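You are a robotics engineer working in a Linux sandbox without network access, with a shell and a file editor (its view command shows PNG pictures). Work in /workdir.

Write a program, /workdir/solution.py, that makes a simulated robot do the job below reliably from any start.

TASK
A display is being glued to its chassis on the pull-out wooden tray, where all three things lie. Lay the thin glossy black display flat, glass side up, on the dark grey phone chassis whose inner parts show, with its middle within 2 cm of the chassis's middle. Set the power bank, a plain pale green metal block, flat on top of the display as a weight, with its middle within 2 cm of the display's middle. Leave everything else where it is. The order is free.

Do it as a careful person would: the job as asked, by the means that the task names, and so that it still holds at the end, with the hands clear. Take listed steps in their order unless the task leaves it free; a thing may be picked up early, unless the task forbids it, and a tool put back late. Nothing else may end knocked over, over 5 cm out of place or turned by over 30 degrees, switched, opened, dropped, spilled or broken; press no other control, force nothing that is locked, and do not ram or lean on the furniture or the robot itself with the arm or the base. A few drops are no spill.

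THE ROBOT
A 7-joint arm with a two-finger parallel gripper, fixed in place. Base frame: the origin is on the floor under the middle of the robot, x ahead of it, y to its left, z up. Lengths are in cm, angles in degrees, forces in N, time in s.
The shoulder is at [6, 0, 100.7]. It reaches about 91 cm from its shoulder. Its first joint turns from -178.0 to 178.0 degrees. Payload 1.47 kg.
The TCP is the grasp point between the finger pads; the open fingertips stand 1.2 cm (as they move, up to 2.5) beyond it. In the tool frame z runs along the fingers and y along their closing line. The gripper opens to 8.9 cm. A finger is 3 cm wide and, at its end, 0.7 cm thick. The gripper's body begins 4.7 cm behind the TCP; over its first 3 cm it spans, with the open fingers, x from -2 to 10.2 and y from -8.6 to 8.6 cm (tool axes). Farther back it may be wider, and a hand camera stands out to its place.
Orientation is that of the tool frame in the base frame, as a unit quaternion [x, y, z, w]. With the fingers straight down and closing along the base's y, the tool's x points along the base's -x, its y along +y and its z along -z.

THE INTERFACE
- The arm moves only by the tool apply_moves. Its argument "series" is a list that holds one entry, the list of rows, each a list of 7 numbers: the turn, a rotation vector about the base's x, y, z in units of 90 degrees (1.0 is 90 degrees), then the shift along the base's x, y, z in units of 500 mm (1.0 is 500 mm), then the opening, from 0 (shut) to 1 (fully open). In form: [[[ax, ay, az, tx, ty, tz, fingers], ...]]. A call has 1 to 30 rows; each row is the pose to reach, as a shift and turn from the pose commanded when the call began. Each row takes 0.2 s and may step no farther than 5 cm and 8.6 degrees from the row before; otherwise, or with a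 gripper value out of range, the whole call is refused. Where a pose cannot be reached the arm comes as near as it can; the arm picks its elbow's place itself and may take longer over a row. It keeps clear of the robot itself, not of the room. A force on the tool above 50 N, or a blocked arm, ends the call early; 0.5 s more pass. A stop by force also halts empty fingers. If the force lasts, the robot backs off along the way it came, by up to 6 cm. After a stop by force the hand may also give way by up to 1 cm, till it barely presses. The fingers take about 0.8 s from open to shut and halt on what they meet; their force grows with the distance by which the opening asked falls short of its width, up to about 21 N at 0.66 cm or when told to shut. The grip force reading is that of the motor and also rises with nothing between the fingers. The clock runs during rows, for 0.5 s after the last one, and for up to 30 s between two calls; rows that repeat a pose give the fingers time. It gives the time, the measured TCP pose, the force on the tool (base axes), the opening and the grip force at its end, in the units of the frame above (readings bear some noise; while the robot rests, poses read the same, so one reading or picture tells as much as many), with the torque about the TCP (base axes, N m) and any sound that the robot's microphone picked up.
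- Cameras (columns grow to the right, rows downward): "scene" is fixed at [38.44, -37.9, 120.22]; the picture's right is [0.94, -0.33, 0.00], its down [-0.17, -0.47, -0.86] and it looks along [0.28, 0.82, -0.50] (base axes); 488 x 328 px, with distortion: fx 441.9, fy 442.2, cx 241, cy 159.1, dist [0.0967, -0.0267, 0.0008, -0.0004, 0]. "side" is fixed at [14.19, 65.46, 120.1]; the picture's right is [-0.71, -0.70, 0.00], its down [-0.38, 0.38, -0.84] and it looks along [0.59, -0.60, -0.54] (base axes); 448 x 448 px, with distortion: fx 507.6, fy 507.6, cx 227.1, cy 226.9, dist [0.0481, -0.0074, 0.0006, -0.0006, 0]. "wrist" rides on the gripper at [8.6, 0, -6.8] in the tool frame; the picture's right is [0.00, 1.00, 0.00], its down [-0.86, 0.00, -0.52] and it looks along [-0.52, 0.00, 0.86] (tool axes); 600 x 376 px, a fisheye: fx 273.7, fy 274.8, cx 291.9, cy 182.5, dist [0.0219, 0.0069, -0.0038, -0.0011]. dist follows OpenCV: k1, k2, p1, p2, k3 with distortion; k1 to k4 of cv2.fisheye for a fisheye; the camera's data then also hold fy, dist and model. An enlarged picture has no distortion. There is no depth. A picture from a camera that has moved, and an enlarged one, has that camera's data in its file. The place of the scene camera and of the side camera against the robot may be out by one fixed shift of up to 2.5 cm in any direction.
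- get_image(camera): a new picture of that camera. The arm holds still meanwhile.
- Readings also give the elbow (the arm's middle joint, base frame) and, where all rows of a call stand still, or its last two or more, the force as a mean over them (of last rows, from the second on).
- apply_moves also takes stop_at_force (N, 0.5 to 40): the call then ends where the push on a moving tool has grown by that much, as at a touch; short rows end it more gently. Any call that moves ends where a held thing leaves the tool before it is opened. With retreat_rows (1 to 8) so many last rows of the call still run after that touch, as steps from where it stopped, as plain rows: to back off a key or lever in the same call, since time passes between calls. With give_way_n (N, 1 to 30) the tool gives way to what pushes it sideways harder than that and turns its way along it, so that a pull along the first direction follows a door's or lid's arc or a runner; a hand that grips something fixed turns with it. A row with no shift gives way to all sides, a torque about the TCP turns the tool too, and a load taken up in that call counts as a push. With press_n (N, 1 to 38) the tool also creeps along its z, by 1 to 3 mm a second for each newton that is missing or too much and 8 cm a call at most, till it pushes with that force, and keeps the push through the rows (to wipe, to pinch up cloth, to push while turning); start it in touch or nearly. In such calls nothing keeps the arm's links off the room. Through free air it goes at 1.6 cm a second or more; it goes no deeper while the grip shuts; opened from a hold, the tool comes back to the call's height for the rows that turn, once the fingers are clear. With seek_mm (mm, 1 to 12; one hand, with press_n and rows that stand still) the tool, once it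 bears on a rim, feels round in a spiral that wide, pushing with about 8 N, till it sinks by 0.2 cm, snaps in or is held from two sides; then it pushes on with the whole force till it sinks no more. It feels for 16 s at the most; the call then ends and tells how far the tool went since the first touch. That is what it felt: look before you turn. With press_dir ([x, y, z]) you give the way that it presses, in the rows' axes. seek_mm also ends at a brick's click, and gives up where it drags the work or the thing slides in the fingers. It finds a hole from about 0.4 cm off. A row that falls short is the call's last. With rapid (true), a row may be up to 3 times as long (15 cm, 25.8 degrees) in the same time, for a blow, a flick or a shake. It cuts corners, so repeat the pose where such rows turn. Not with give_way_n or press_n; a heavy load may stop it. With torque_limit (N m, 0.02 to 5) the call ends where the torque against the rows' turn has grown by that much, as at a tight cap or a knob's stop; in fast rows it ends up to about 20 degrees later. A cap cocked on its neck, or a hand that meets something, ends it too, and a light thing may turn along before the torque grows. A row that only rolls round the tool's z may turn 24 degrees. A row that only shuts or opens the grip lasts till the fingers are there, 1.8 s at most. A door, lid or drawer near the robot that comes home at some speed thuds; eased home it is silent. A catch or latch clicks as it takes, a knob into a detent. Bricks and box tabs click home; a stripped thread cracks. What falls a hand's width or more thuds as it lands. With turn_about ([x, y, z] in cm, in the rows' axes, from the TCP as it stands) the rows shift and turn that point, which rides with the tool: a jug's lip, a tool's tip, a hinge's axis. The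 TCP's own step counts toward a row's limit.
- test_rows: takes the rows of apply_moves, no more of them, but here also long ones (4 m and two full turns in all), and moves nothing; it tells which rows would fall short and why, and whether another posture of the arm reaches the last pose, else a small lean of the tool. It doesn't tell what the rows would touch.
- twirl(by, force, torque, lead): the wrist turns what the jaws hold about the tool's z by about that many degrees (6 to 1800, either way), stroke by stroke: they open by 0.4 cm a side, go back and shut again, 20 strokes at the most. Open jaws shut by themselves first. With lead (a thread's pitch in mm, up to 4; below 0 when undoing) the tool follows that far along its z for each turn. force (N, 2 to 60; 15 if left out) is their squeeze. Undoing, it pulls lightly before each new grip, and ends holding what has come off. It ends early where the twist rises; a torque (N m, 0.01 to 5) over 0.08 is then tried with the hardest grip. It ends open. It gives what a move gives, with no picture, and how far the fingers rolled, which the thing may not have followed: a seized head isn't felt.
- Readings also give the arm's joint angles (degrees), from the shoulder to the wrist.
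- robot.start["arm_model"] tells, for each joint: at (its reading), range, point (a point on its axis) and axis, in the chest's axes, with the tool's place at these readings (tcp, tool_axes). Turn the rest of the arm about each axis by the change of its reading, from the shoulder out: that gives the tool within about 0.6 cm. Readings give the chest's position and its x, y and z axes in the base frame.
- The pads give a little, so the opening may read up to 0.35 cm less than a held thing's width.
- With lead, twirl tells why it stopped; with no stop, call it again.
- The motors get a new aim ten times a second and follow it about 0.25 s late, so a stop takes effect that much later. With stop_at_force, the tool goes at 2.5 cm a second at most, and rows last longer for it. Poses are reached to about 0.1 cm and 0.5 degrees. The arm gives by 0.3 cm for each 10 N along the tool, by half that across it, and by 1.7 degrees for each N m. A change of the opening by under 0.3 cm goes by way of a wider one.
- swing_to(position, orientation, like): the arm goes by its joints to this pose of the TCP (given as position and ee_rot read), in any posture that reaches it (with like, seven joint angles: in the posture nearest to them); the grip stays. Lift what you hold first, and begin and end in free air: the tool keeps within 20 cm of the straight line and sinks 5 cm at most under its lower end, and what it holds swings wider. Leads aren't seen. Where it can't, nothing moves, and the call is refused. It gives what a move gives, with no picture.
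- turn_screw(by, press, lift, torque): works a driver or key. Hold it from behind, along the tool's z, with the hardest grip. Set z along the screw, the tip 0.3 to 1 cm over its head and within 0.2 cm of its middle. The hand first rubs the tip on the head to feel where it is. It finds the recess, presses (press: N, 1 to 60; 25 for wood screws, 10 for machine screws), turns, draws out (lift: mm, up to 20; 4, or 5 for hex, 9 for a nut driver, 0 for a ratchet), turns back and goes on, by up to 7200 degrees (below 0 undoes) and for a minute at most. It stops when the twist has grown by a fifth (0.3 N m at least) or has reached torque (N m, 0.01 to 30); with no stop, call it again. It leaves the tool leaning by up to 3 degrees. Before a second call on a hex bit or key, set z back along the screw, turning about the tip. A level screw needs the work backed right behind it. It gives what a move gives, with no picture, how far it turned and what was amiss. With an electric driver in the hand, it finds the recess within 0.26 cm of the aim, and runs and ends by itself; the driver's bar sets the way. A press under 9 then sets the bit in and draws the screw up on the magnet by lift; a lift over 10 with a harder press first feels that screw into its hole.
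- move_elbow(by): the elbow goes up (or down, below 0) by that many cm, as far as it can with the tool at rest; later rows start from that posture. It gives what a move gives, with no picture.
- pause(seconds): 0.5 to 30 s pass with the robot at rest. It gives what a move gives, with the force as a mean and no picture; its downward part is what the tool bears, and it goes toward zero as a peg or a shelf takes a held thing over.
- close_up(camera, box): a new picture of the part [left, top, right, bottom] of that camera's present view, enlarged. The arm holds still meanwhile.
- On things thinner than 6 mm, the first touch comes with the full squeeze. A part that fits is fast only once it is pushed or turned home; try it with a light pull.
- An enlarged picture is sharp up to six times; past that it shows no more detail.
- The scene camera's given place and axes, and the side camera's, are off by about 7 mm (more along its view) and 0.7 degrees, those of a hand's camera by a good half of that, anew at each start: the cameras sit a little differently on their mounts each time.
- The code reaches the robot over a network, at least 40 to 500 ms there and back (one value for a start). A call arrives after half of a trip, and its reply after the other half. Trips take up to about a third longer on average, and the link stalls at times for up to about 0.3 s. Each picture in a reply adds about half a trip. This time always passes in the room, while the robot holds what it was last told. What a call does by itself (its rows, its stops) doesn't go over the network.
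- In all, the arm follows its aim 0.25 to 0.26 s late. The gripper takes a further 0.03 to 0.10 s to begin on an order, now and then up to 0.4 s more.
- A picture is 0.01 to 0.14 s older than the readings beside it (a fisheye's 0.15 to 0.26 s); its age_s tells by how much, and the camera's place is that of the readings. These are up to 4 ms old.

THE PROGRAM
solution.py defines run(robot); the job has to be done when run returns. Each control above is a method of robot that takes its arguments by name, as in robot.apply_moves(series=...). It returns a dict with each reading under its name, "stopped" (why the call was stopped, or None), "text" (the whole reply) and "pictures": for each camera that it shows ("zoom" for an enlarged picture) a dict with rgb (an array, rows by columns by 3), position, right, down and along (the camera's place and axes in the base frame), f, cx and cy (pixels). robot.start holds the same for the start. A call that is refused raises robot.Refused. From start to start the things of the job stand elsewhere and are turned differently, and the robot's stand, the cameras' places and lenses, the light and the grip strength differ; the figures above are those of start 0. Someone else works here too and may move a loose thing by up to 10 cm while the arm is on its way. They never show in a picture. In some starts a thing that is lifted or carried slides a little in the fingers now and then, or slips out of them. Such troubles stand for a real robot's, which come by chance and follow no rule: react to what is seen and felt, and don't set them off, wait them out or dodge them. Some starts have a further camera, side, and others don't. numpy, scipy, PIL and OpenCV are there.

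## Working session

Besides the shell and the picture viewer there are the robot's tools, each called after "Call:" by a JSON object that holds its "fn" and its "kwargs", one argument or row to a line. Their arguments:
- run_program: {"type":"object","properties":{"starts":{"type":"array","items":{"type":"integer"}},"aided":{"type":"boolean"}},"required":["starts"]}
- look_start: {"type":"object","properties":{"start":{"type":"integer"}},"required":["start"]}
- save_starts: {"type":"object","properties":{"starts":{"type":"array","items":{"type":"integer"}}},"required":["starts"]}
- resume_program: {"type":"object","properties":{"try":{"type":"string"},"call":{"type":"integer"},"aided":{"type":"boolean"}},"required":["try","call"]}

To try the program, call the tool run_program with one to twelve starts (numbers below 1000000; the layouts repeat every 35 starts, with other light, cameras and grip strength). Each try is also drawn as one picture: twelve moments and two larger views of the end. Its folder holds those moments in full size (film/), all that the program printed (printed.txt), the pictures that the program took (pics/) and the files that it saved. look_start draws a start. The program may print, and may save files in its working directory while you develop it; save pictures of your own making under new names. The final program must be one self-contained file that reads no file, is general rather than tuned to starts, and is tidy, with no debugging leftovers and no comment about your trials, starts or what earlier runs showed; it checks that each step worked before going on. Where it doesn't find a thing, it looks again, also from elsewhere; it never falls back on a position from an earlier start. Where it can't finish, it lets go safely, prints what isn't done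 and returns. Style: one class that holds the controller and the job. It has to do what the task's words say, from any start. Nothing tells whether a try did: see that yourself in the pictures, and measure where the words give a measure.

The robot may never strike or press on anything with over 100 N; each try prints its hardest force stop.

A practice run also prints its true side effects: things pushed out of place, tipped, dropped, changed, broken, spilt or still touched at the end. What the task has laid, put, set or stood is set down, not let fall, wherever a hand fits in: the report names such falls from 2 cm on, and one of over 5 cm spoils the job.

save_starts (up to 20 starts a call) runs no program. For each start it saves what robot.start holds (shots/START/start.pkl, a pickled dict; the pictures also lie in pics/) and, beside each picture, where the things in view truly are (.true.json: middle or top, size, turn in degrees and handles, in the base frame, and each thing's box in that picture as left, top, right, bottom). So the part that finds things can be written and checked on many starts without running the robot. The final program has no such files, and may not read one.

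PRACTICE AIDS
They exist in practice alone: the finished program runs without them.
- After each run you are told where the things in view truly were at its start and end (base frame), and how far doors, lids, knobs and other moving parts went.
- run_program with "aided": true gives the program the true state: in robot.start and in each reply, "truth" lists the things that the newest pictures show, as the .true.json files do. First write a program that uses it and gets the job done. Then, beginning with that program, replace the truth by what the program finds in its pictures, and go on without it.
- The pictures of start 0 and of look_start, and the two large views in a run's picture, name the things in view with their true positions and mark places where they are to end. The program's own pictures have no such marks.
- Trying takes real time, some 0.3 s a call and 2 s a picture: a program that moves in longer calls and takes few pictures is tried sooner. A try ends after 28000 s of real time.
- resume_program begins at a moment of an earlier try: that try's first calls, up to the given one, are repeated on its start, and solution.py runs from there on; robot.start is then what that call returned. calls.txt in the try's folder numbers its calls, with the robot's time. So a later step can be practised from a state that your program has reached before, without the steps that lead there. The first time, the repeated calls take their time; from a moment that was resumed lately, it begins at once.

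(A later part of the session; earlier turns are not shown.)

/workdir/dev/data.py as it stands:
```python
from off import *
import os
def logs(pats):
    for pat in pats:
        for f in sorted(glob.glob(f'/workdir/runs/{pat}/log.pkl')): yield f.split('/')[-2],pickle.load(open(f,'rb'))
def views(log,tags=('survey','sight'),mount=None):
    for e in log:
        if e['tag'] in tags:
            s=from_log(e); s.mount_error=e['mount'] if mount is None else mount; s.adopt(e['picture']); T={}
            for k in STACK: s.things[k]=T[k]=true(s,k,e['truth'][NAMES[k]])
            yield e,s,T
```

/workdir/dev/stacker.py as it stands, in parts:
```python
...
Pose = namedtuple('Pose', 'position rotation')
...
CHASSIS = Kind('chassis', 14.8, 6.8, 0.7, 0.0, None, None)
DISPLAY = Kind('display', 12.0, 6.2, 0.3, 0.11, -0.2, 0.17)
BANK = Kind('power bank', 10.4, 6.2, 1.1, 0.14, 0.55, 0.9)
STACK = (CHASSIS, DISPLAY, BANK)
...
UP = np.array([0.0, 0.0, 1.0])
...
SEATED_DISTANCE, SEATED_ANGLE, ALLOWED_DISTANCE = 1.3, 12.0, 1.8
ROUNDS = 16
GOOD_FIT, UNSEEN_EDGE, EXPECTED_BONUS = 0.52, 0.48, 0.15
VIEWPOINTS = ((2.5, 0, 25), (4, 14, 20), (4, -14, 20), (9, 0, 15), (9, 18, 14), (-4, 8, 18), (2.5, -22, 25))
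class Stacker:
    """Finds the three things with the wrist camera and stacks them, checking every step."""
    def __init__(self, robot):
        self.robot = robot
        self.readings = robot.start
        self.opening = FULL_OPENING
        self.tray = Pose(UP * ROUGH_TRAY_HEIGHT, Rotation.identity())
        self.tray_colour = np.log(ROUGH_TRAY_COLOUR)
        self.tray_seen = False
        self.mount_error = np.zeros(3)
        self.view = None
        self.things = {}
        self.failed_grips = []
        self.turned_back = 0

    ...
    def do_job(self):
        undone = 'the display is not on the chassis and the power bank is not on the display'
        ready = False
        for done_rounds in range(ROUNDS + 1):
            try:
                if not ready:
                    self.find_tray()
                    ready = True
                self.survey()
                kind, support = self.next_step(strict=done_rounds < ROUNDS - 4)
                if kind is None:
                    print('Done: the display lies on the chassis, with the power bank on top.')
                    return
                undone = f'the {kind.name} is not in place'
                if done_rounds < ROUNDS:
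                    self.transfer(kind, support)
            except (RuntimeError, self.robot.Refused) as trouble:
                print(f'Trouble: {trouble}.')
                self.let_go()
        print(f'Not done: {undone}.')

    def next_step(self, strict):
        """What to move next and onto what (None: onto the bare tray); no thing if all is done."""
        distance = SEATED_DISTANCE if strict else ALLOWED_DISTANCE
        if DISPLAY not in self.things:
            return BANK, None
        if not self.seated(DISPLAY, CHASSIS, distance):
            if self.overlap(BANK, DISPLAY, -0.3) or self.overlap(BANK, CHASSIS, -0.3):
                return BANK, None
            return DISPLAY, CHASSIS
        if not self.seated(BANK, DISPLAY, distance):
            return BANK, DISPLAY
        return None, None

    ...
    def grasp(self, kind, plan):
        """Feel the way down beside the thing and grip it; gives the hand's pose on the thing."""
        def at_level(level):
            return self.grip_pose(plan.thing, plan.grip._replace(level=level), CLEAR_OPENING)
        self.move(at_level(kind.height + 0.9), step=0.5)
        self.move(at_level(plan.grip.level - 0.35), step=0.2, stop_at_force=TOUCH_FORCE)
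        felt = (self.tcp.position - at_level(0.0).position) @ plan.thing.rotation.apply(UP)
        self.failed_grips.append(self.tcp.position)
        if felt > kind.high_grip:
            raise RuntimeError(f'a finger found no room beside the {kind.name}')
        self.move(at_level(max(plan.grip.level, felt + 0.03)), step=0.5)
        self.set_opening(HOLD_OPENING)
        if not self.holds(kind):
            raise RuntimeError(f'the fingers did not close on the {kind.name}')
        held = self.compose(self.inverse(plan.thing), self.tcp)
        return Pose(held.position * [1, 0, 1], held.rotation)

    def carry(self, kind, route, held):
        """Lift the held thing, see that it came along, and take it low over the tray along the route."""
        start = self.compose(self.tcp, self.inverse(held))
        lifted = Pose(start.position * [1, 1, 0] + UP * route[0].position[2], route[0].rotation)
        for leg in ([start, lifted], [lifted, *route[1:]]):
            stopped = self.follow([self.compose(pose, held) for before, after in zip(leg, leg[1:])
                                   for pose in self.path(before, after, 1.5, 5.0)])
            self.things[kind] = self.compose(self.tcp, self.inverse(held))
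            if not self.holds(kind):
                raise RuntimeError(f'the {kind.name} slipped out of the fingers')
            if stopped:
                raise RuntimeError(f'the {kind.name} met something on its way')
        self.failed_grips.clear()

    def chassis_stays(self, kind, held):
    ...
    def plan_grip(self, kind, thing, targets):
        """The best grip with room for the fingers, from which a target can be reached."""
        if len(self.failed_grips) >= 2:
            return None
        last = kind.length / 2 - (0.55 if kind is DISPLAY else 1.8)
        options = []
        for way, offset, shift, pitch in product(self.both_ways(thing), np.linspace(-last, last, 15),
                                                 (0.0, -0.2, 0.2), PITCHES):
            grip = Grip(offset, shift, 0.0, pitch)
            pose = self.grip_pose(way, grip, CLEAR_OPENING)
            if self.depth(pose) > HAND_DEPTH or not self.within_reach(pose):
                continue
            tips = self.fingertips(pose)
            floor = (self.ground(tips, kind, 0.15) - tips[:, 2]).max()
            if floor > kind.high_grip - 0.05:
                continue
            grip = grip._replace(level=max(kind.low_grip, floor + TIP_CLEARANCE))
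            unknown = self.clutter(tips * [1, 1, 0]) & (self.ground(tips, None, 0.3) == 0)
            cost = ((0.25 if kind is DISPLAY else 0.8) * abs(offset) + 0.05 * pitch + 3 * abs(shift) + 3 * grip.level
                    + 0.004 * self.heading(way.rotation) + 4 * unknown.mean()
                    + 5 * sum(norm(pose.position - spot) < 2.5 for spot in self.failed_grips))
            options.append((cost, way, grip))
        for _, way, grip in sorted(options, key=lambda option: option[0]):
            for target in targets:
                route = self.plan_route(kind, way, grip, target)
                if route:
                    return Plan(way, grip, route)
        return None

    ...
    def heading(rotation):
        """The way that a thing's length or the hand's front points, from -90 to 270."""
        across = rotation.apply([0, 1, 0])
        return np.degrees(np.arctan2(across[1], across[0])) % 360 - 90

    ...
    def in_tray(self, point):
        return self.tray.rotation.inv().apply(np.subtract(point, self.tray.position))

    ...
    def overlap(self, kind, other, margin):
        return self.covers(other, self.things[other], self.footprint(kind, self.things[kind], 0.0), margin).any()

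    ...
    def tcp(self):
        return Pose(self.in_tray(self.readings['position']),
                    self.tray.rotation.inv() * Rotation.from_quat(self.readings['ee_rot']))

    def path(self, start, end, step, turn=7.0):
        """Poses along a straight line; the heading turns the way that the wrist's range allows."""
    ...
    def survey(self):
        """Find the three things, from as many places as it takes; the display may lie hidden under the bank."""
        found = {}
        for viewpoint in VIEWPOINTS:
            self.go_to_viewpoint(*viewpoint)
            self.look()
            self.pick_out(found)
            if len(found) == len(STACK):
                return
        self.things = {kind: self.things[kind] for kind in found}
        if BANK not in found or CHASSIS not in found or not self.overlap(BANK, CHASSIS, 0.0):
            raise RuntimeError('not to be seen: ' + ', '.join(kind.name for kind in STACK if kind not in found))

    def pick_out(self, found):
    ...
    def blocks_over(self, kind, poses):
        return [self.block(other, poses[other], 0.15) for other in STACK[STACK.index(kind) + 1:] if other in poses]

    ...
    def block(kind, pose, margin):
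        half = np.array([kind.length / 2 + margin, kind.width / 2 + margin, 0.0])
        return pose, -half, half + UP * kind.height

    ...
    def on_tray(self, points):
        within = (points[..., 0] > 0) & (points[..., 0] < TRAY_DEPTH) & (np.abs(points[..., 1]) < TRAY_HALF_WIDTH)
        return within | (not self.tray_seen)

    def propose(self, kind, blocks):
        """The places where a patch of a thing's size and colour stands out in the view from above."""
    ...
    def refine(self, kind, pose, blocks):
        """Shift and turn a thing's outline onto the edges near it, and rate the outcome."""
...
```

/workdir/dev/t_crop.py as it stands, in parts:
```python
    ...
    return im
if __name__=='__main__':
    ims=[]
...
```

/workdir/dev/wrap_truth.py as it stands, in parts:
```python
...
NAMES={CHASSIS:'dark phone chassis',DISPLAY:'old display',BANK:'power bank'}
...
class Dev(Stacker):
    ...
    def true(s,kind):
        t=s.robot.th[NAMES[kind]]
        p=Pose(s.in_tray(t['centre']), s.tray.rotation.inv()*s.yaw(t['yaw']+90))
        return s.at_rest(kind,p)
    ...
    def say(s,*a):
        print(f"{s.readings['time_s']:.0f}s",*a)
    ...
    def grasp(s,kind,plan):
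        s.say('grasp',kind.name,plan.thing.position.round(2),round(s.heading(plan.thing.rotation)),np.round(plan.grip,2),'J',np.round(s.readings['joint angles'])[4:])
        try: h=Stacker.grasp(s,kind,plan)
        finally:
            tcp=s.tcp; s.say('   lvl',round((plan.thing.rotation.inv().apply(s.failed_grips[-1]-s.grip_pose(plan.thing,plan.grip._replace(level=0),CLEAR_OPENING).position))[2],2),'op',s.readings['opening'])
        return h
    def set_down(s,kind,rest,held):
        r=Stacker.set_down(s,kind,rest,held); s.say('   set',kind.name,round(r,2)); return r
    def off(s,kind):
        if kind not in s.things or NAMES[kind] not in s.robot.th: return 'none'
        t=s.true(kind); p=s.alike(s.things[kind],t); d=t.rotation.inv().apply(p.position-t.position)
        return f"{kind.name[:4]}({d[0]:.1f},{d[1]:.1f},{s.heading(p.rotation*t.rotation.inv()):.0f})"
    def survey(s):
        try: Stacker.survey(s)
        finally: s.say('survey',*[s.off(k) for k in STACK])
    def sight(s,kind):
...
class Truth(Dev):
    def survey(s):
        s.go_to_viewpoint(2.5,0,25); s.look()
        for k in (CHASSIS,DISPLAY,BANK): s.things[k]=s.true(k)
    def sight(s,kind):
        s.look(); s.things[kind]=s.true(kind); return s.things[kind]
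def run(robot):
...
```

View /workdir/runs/010_start9/film.png

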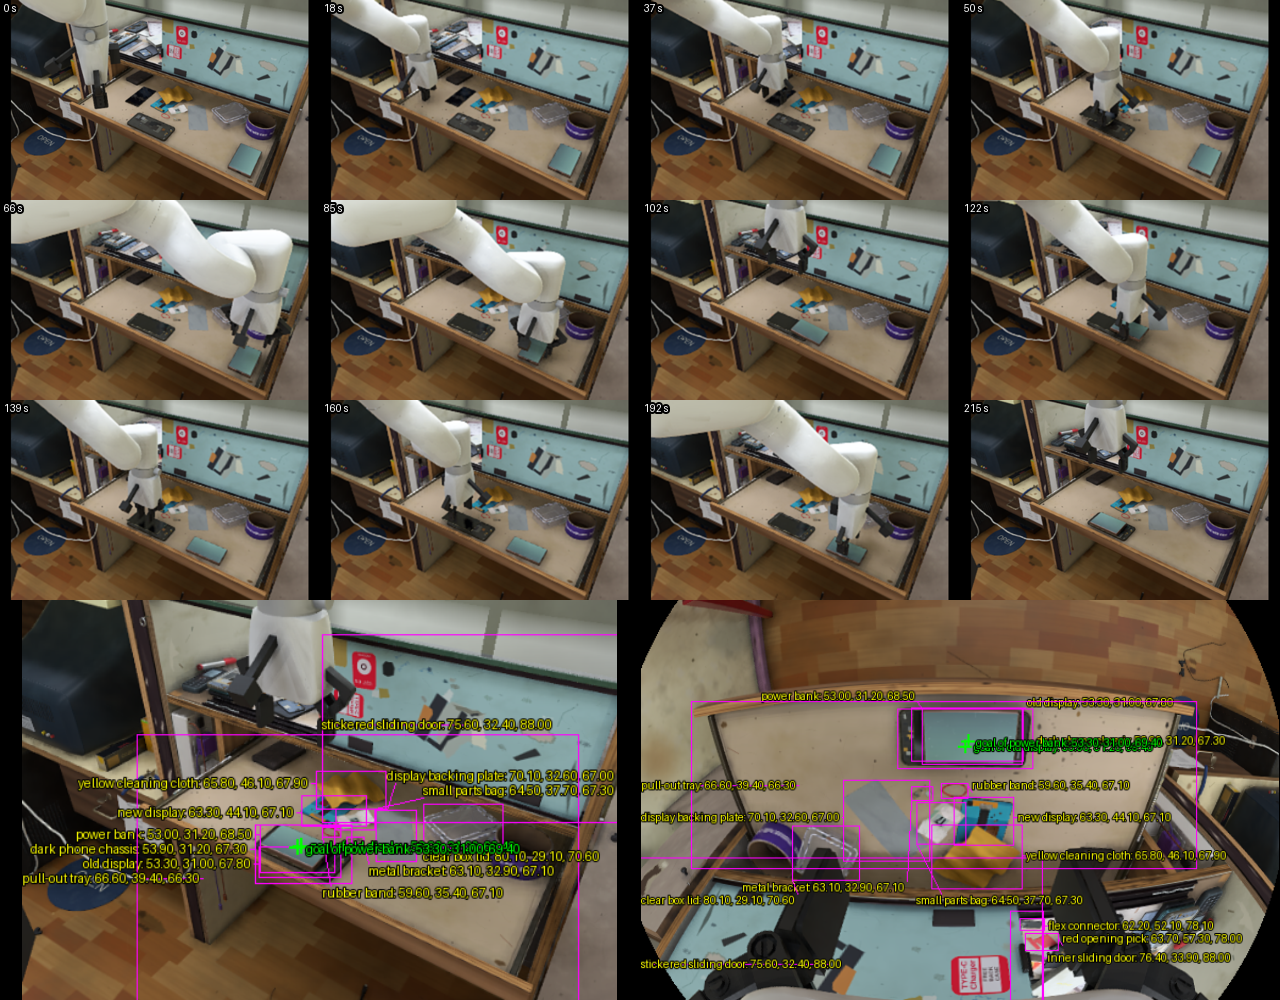

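```bash
cd /workdir/dev && cat lg.py; python lg.py ../runs/010_start9; cut -c1-220 ../runs/010_start9/calls.txt | sed -n 18,75p
```

```text
import pickle,sys,numpy as np
from scipy.spatial.transform import Rotation as Rot
for f in sys.argv[1:]:
    print(f)
    for e in pickle.load(open(f+'/log.pkl','rb')):
        T=Rot.from_quat(e['tray'][1]).inv(); o=e['tray'][0]
        c=lambda n:(T.apply(np.array(e['truth'][n]['centre'])-o).round(1).tolist(), e['truth'][n]['yaw'], e['truth'][n]['tilt']) if e['truth'][n] else None
        print(' ',e['readings']['time_s'],e['tag'],'tcp',T.apply(np.array(e['readings']['position'])-o).round(1),'C',c('dark phone chassis'),'D',c('old display'),'B',c('power bank'))
../runs/010_start9
  0.0 first_sight tcp [40. 23. 21.] C ([53.7, 31.1, 0.3], 45.0, 0) D ([53.2, 48.7, 0.1], -45.0, 0) B ([76.8, 11.9, 0.5], -45.0, 0)
  10.1 view_tray tcp [ 2.7  0.  24.9] C ([5.4, -0.1, 0.3], 45.0, 0) D ([17.5, 12.7, 0.1], -45.0, 0) B ([8.2, -30.0, 0.5], -45.0, 0)
  13.3 check_bare tcp [ 8.8 24.   7. ] C ([5.2, 1.4, 0.3], 45.0, 0) D ([17.3, 14.2, 0.1], -45.0, 0) B ([7.9, -28.5, 0.5], -45.0, 0)
  18.7 check_bare tcp [ 9.  23.8  4.4] C ([5.2, 1.4, 0.3], 45.0, 0) D ([17.3, 14.2, 0.1], -45.0, 0) B ([7.9, -28.5, 0.5], -45.0, 0)
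  21.9 view_tray tcp [ 2.4  0.2 25.1] C ([5.2, 1.4, 0.3], 45.0, 0) D ([17.3, 14.2, 0.1], -45.0, 0) B ([7.9, -28.5, 0.5], -45.0, 0)
  24.4 survey tcp [ 2.6 -0.  25. ] C ([5.5, 1.4, 0.3], 45.0, 0) D ([17.6, 14.2, 0.1], -45.0, 0) B ([8.2, -28.5, 0.5], -45.0, 0)
  29.5 sight tcp [13.2 14.1 10.8] C ([5.5, 1.4, 0.3], 45.0, 0) D ([17.6, 14.2, 0.1], -45.0, 0) B ([8.2, -28.5, 0.5], -45.0, 0)
  34.0 sight tcp [13.5 14.4  4.7] C ([5.5, 1.4, 0.3], 45.0, 0) D ([17.6, 14.2, 0.1], -45.0, 0) B ([8.2, -28.5, 0.5], -45.0, 0)
  51.4 chassis_stays tcp [ 5.  -2.5  4.1] C ([5.5, 1.4, 0.3], 45.0, 0) D ([5.0, 1.7, 1.7], 45.0, 4) B ([8.2, -28.5, 0.5], -45.0, 0)
  59.8 survey tcp [ 2.4  0.  25.1] C ([5.5, 1.4, 0.3], 45.0, 0) D ([5.5, 2.0, 0.8], 47.0, 0) B ([8.2, -28.5, 0.5], -45.0, 0)
  66.3 sight tcp [  7.1 -28.5  11.2] C ([5.5, 1.4, 0.3], 45.0, 0) D ([5.5, 2.0, 0.8], 47.0, 0) B ([8.2, -28.5, 0.5], -45.0, 0)
  70.6 sight tcp [  8.6 -28.4   5.3] C ([5.5, 1.4, 0.3], 45.0, 0) D ([5.5, 2.0, 0.8], 47.0, 0) B ([7.3, -19.8, 0.5], -43.0, 0)
  74.8 sight tcp [  6.9 -19.9  11.2] C ([5.5, 1.4, 0.3], 45.0, 0) D ([5.5, 2.0, 0.8], 47.0, 0) B ([7.3, -19.8, 0.5], -43.0, 0)
  79.4 sight tcp [  7.2 -19.8   5.1] C ([5.5, 1.4, 0.3], 45.0, 0) D ([5.5, 2.0, 0.8], 47.0, 0) B ([7.3, -19.8, 0.5], -43.0, 0)
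  101.7 survey tcp [ 2.5  0.  24.9] C ([5.5, 1.4, 0.3], 45.0, 0) D ([5.8, 3.2, 0.8], 45.0, 0) B ([5.6, -5.6, 1.3], 46.0, 6)
  109.1 sight tcp [ 5.3 -6.9 12. ] C ([5.5, 1.4, 0.3], 45.0, 0) D ([5.8, 3.2, 0.8], 45.0, 0) B ([5.6, -5.6, 1.3], 46.0, 6)
  113.8 sight tcp [ 5.6 -6.3  5.6] C ([5.5, 1.4, 0.3], 45.0, 0) D ([5.8, 3.2, 0.8], 45.0, 0) B ([5.6, -5.6, 1.3], 46.0, 6)
  131.7 survey tcp [ 2.6  0.1 25.1] C ([5.5, 1.5, 0.3], 45.0, 0) D ([5.8, 3.2, 0.8], 45.0, 0) B ([5.4, -18.1, 0.5], 46.0, 0)
  148.1 survey tcp [ 2.6 -0.1 25.1] C ([5.5, 1.5, 0.3], 45.0, 0) D ([5.8, 5.6, 0.8], 45.0, 0) B ([5.4, -18.1, 0.5], 46.0, 0)
  154.9 sight tcp [ 5.5  5.6 11.6] C ([5.5, 1.5, 0.3], 45.0, 0) D ([5.8, 5.6, 0.8], 45.0, 0) B ([5.4, -18.1, 0.5], 46.0, 0)
  160.2 sight tcp [5.7 5.5 5.2] C ([5.5, 1.5, 0.3], 45.0, 0) D ([5.8, 5.6, 0.8], 45.0, 0) B ([5.4, -18.1, 0.5], 46.0, 0)
  170.7 chassis_stays tcp [5.1 1.4 4. ] C ([5.7, 1.4, 0.3], 44.0, 0) D ([5.2, 1.6, 2.0], 45.0, 0) B ([5.4, -18.1, 0.5], 46.0, 0)
  180.9 survey tcp [ 2.6 -0.1 24.9] C ([5.7, 1.4, 0.3], 44.0, 0) D ([5.1, 1.6, 0.8], 45.0, 0) B ([5.4, -18.1, 0.5], 46.0, 0)
  187.5 sight tcp [  5.2 -17.9  11.5] C ([5.7, 1.4, 0.3], 44.0, 0) D ([5.1, 1.6, 0.8], 45.0, 0) B ([5.4, -18.1, 0.5], 46.0, 0)
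  192.1 sight tcp [  5.4 -18.4   4.9] C ([5.7, 1.4, 0.3], 44.0, 0) D ([5.1, 1.6, 0.8], 45.0, 0) B ([5.4, -18.1, 0.5], 46.0, 0)
  204.6 chassis_stays tcp [5.  1.8 4.4] C ([5.7, 1.4, 0.3], 44.0, 0) D ([5.1, 1.6, 0.8], 45.0, 0) B ([5.0, 1.9, 2.5], 45.0, 0)
  214.7 survey tcp [ 2.6 -0.  25.1] C ([5.7, 1.4, 0.3], 44.0, 0) D ([5.1, 1.6, 0.8], 45.0, 0) B ([5.0, 2.0, 1.5], 45.0, 0)
18 34.1 s get_image
19 36.8 s apply_moves
20 39.2 s apply_moves
21 40.2 s apply_moves
22 42.0 s apply_moves
23 43.2 s apply_moves
24 49.8 s apply_moves
25 51.4 s apply_moves
26 51.5 s get_image
27 53.4 s apply_moves
28 54.8 s apply_moves
29 56.4 s apply_moves
30 59.8 s apply_moves
31 59.8 s get_image
32 66.3 s apply_moves
33 66.4 s get_image
34 70.6 s apply_moves
35 70.7 s get_image
36 73.4 s apply_moves
37 74.8 s apply_moves
38 74.8 s get_image
39 79.4 s apply_moves
40 79.5 s get_image
41 81.3 s apply_moves
42 84.2 s apply_moves
43 85.1 s apply_moves
44 86.7 s apply_moves
45 87.9 s apply_moves
46 95.0 s apply_moves
47 96.5 s apply_moves
48 98.1 s apply_moves
49 101.7 s apply_moves
50 101.8 s get_image
51 109.1 s apply_moves
52 109.2 s get_image
53 113.8 s apply_moves
54 113.9 s get_image
55 115.8 s apply_moves
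56 118.4 s apply_moves
57 119.4 s apply_moves
58 120.8 s apply_moves
59 122.0 s apply_moves
60 125.2 s apply_moves
61 126.6 s apply_moves
62 128.3 s apply_moves
63 131.7 s apply_moves
64 131.7 s get_image
65 136.2 s apply_moves
66 138.8 s apply_moves
67 141.1 s apply_moves
68 144.5 s apply_moves
69 146.1 s apply_moves
70 148.1 s apply_moves
71 148.2 s get_image
72 154.9 s apply_moves
73 155.0 s get_image
74 160.2 s apply_moves
75 160.3 s get_image
```

```bash
cd /workdir/dev && python - <<'E'
s=open('stacker.py').read()
s=s.replace("""        self.failed_grips = []
""","""        self.failed_grips = {kind: [] for kind in STACK}
""")
s=s.replace("        self.failed_grips.append(self.tcp.position)\n","        self.failed_grips[kind].append(self.tcp.position)\n")
s=s.replace("""                raise RuntimeError(f'the {kind.name} met something on its way')
        self.failed_grips.clear()
""","""                raise RuntimeError(f'the {kind.name} met something on its way')
            self.failed_grips[kind].clear()
""")
s=s.replace("""        self.failed_grips.clear()
        thing = self.things[kind]""","""        self.failed_grips[kind].clear()
        thing = self.things[kind]""")
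s=s.replace("if len(self.failed_grips) >= 2:","if len(self.failed_grips[kind]) >= 2:").replace("for spot in self.failed_grips))","for spot in self.failed_grips[kind]))")
open('stacker.py','w').write(s)
w=open('wrap_truth.py').read()
w=w.replace("s.failed_grips[-1]","s.failed_grips[kind][-1]")
open('wrap_truth.py','w').write(w)
E
cat > t_scores.py <<'E'
from data import *
from multiprocessing import Pool
def one(a):
    name,log=a; out=[]
    for e,s,T in views(log,tags=('survey','sight','chassis_stays')):
        for k in STACK:
            if e['tag']=='chassis_stays' and k is not CHASSIS: continue
            if e['tag']=='chassis_stays':
                held=DISPLAY if e['truth'][NAMES[DISPLAY]]['centre'][2]>68.3 else BANK
                t=e['truth'][NAMES[held]]; blocks=[s.block(held,Pose(s.in_tray(t['centre'])-UP*held.height/2,T[held].rotation),0.4)]
            else: blocks=s.blocks_over(k,T)
            fe=s.refine(k,T[k],blocks); fits=[s.refine(k,g,blocks) for g in s.propose(k,blocks)]
            d=lambda f: norm((f.pose.position-T[k].position)[:2])
            tr=[f for f in fits if d(f)<0.8]; fa=[f for f in fits if d(f)>=0.8 and s.on_tray(f.pose.position)]
            bf=max(fa,key=lambda f:f.score,default=None)
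            cover='covered' if any(s.overlap(k,o,-0.5) for o in STACK[STACK.index(k)+1:]) else ''
            on='on' if T[k].position[2]>0.1 else ''
            out.append(dict(name=name,t=e['readings']['time_s'],tag=e['tag'],kind=k.name,state=on+cover,exp=fe.score,vis=fe.visible,err=d(fe),prop=max([f.score for f in tr],default=0),false=bf.score if bf else 0,fd=d(bf) if bf else 0,fpos=bf.pose.position.round(1) if bf else None,dist=norm((s.tcp.position-T[k].position)[:2])))
    return out
if __name__=='__main__':
    R=sum(Pool().map(one,list(logs(sys.argv[1:]))),[])
    pickle.dump(R,open('scores.pkl','wb'))
    import collections
    G=collections.defaultdict(list)
    for r in R:
        if r['tag']=='sight' and r['dist']>7: continue
        G[r['tag'],r['kind'],r['state']].append(r)
    for k in sorted(G):
        g=G[k]; f=lambda n:np.array([r[n] for r in g]); w=max(g,key=lambda r:r['false'])
        print(k,len(g),'exp %.2f..%.2f'%(f('exp').min(),np.median(f('exp'))),'vis %.2f'%f('vis').min(),'err<%.2f'%f('err').max(),'prop %.2f..%.2f'%(f('prop').min(),np.median(f('prop'))),'false<%.2f'%f('false').max(),w['name'],w['t'],w['fpos'],round(w['fd'],1),'margin %.2f'%(f('exp')-f('false')).min())
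E
nproc; time python t_scores.py '010_*'
```

```text
2
('chassis_stays', 'chassis', 'covered') 13 exp 0.58..0.60 vis 0.30 err<0.30 prop 0.00..0.00 false<0.50 010_start0 99.2 [ 6.7 -0.6  0. ] 6.3 margin 0.08
('sight', 'chassis', 'covered') 2 exp 0.57..0.58 vis 0.31 err<0.07 prop 0.00..0.29 false<0.32 010_start9 154.9 [ 1.6 -2.8  0. ] 5.8 margin 0.25
('sight', 'display', '') 14 exp 0.81..0.93 vis 0.79 err<0.25 prop 0.81..0.93 false<0.66 010_start0 32.6 [5.1 4.5 0.7] 17.2 margin 0.26
('sight', 'display', 'on') 2 exp 0.81..0.84 vis 1.00 err<0.25 prop 0.80..0.84 false<0.49 010_start9 154.9 [5.7 3.1 0.7] 2.5 margin 0.32
('sight', 'power bank', '') 17 exp 0.86..0.91 vis 1.00 err<0.34 prop 0.86..0.91 false<0.40 010_start2 77.3 [ 11.1 -22.2   0. ] 2.8 margin 0.51
('sight', 'power bank', 'on') 2 exp 0.82..0.83 vis 1.00 err<0.13 prop 0.81..0.83 false<0.36 010_start9 113.8 [ 3.4 -3.6  1.2] 3.0 margin 0.46
('survey', 'chassis', '') 6 exp 0.76..0.87 vis 1.00 err<0.41 prop 0.76..0.87 false<0.43 010_start8 25.5 [5.1 2.  0. ] 1.4 margin 0.41
('survey', 'chassis', 'covered') 17 exp 0.57..0.80 vis 0.28 err<0.50 prop 0.00..0.80 false<0.64 010_start2 105.8 [3.5 1.3 0. ] 2.0 margin 0.07
('survey', 'display', '') 6 exp 0.85..0.91 vis 0.80 err<0.41 prop 0.85..0.91 false<0.69 010_start3 27.9 [13.3 19.2  0. ] 2.3 margin 0.26
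('survey', 'display', 'on') 10 exp 0.76..0.85 vis 1.00 err<0.41 prop 0.76..0.85 false<0.54 010_start9 59.8 [ 5.3 -0.2  0.7] 2.2 margin 0.27
('survey', 'display', 'oncovered') 7 exp 0.56..0.65 vis 0.26 err<0.74 prop 0.56..0.68 false<0.63 010_start9 101.7 [4.9 3.2 0.7] 1.0 margin 0.11
('survey', 'power bank', '') 16 exp 0.91..0.94 vis 1.00 err<0.48 prop 0.91..0.94 false<0.29 010_start0 26.9 [  4.4 -28.6   0.7] 2.9 margin 0.64
('survey', 'power bank', 'on') 7 exp 0.83..0.91 vis 1.00 err<0.32 prop 0.83..0.91 false<0.33 010_start0 111.1 [4.7 7.2 1. ] 1.5 margin 0.52
real	1m0.516s
user	1m34.858s
sys	0m0.675s
```

```bash
cd /workdir/dev && python - <<'E'
s=open('stacker.py').read()
s=s.replace("""                self.survey()
                kind, support = self.next_step(strict=done_rounds < ROUNDS - 4)
""","""                kind, support = self.next_step(strict=done_rounds < ROUNDS - 4)
""")
s=s.replace("""        \"\"\"What to move next and onto what (None: onto the bare tray); no thing if all is done.\"\"\"
        distance = SEATED_DISTANCE if strict else ALLOWED_DISTANCE
        if DISPLAY not in self.things:
            return BANK, None
""","""        \"\"\"Look what to move next and onto what (None: onto the bare tray); no thing if all is done.\"\"\"
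        distance = SEATED_DISTANCE if strict else ALLOWED_DISTANCE
        missing = self.survey()
        if missing:
            if BANK in missing or not any(self.overlap(BANK, kind, 0.0) for kind in self.things if kind is not BANK):
                raise RuntimeError('not to be seen: ' + ', '.join(kind.name for kind in missing))
            return BANK, None
""")
s=s.replace("""        \"\"\"Find the three things, from as many places as it takes; the display may lie hidden under the bank.\"\"\"
""","""        \"\"\"Find the three things, from as many places as it takes; gives those that were not found.\"\"\"
""")
s=s.replace("""            if len(found) == len(STACK):
                return
        self.things = {kind: self.things[kind] for kind in found}
        if BANK not in found or CHASSIS not in found or not self.overlap(BANK, CHASSIS, 0.0):
            raise RuntimeError('not to be seen: ' + ', '.join(kind.name for kind in STACK if kind not in found))
""","""            if len(found) == len(STACK):
                break
        return [kind for kind in STACK if kind not in found]
""")
s=s.replace("GOOD_FIT, UNSEEN_EDGE, EXPECTED_BONUS = 0.52, 0.48, 0.15","GOOD_FIT, UNSEEN_EDGE, EXPECTED_BONUS = 0.66, 0.48, 0.2")
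open('stacker.py','w').write(s)
w=open('wrap_truth.py').read()
w=w.replace("try: Stacker.survey(s)","try: return Stacker.survey(s)")
w=w.replace("""        finally: s.say('survey',*[s.off(k) for k in STACK])""","""        finally:
            n=sum(e['tag']=='survey' for e in s.log); views=n-getattr(s,'nv',0); s.nv=n
            if views>1 or any(k not in s.things or norm((s.things[k].position-s.true(k).position)[:2])>0.6 for k in STACK): s.say('survey',views,*[s.off(k) for k in STACK])""")
w=w.replace("""        s.say('grasp',kind.name,plan.thing.position.round(2),round(s.heading(plan.thing.rotation)),np.round(plan.grip,2),'J',np.round(s.readings['joint angles'])[4:])
        try: h=Stacker.grasp(s,kind,plan)
        finally:
            tcp=s.tcp; s.say('   lvl',round(""","""        try: h=Stacker.grasp(s,kind,plan)
        finally:
            s.say('grasp',kind.name[:4],plan.thing.position.round(1).tolist(),round(s.heading(plan.thing.rotation)),np.round(plan.grip,1).tolist(),'lvl',round(""")
w=w.replace("r=Stacker.set_down(s,kind,rest,held); s.say('   set',kind.name,round(r,2)); return r","""r=Stacker.set_down(s,kind,rest,held)
        if abs(r)>0.1: s.say('   set',kind.name,round(r,2))
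        return r""")
w=w.replace("""        for k in (CHASSIS,DISPLAY,BANK): s.things[k]=s.true(k)
""","""        for k in (CHASSIS,DISPLAY,BANK): s.things[k]=s.true(k)
        return []
""")
open('wrap_truth.py','w').write(w)
E
cat stacker.py wrap_truth.py > ../solution.py; python -c "import sys; sys.path.insert(0,'/workdir'); import solution"
```

```text
(no output)
```

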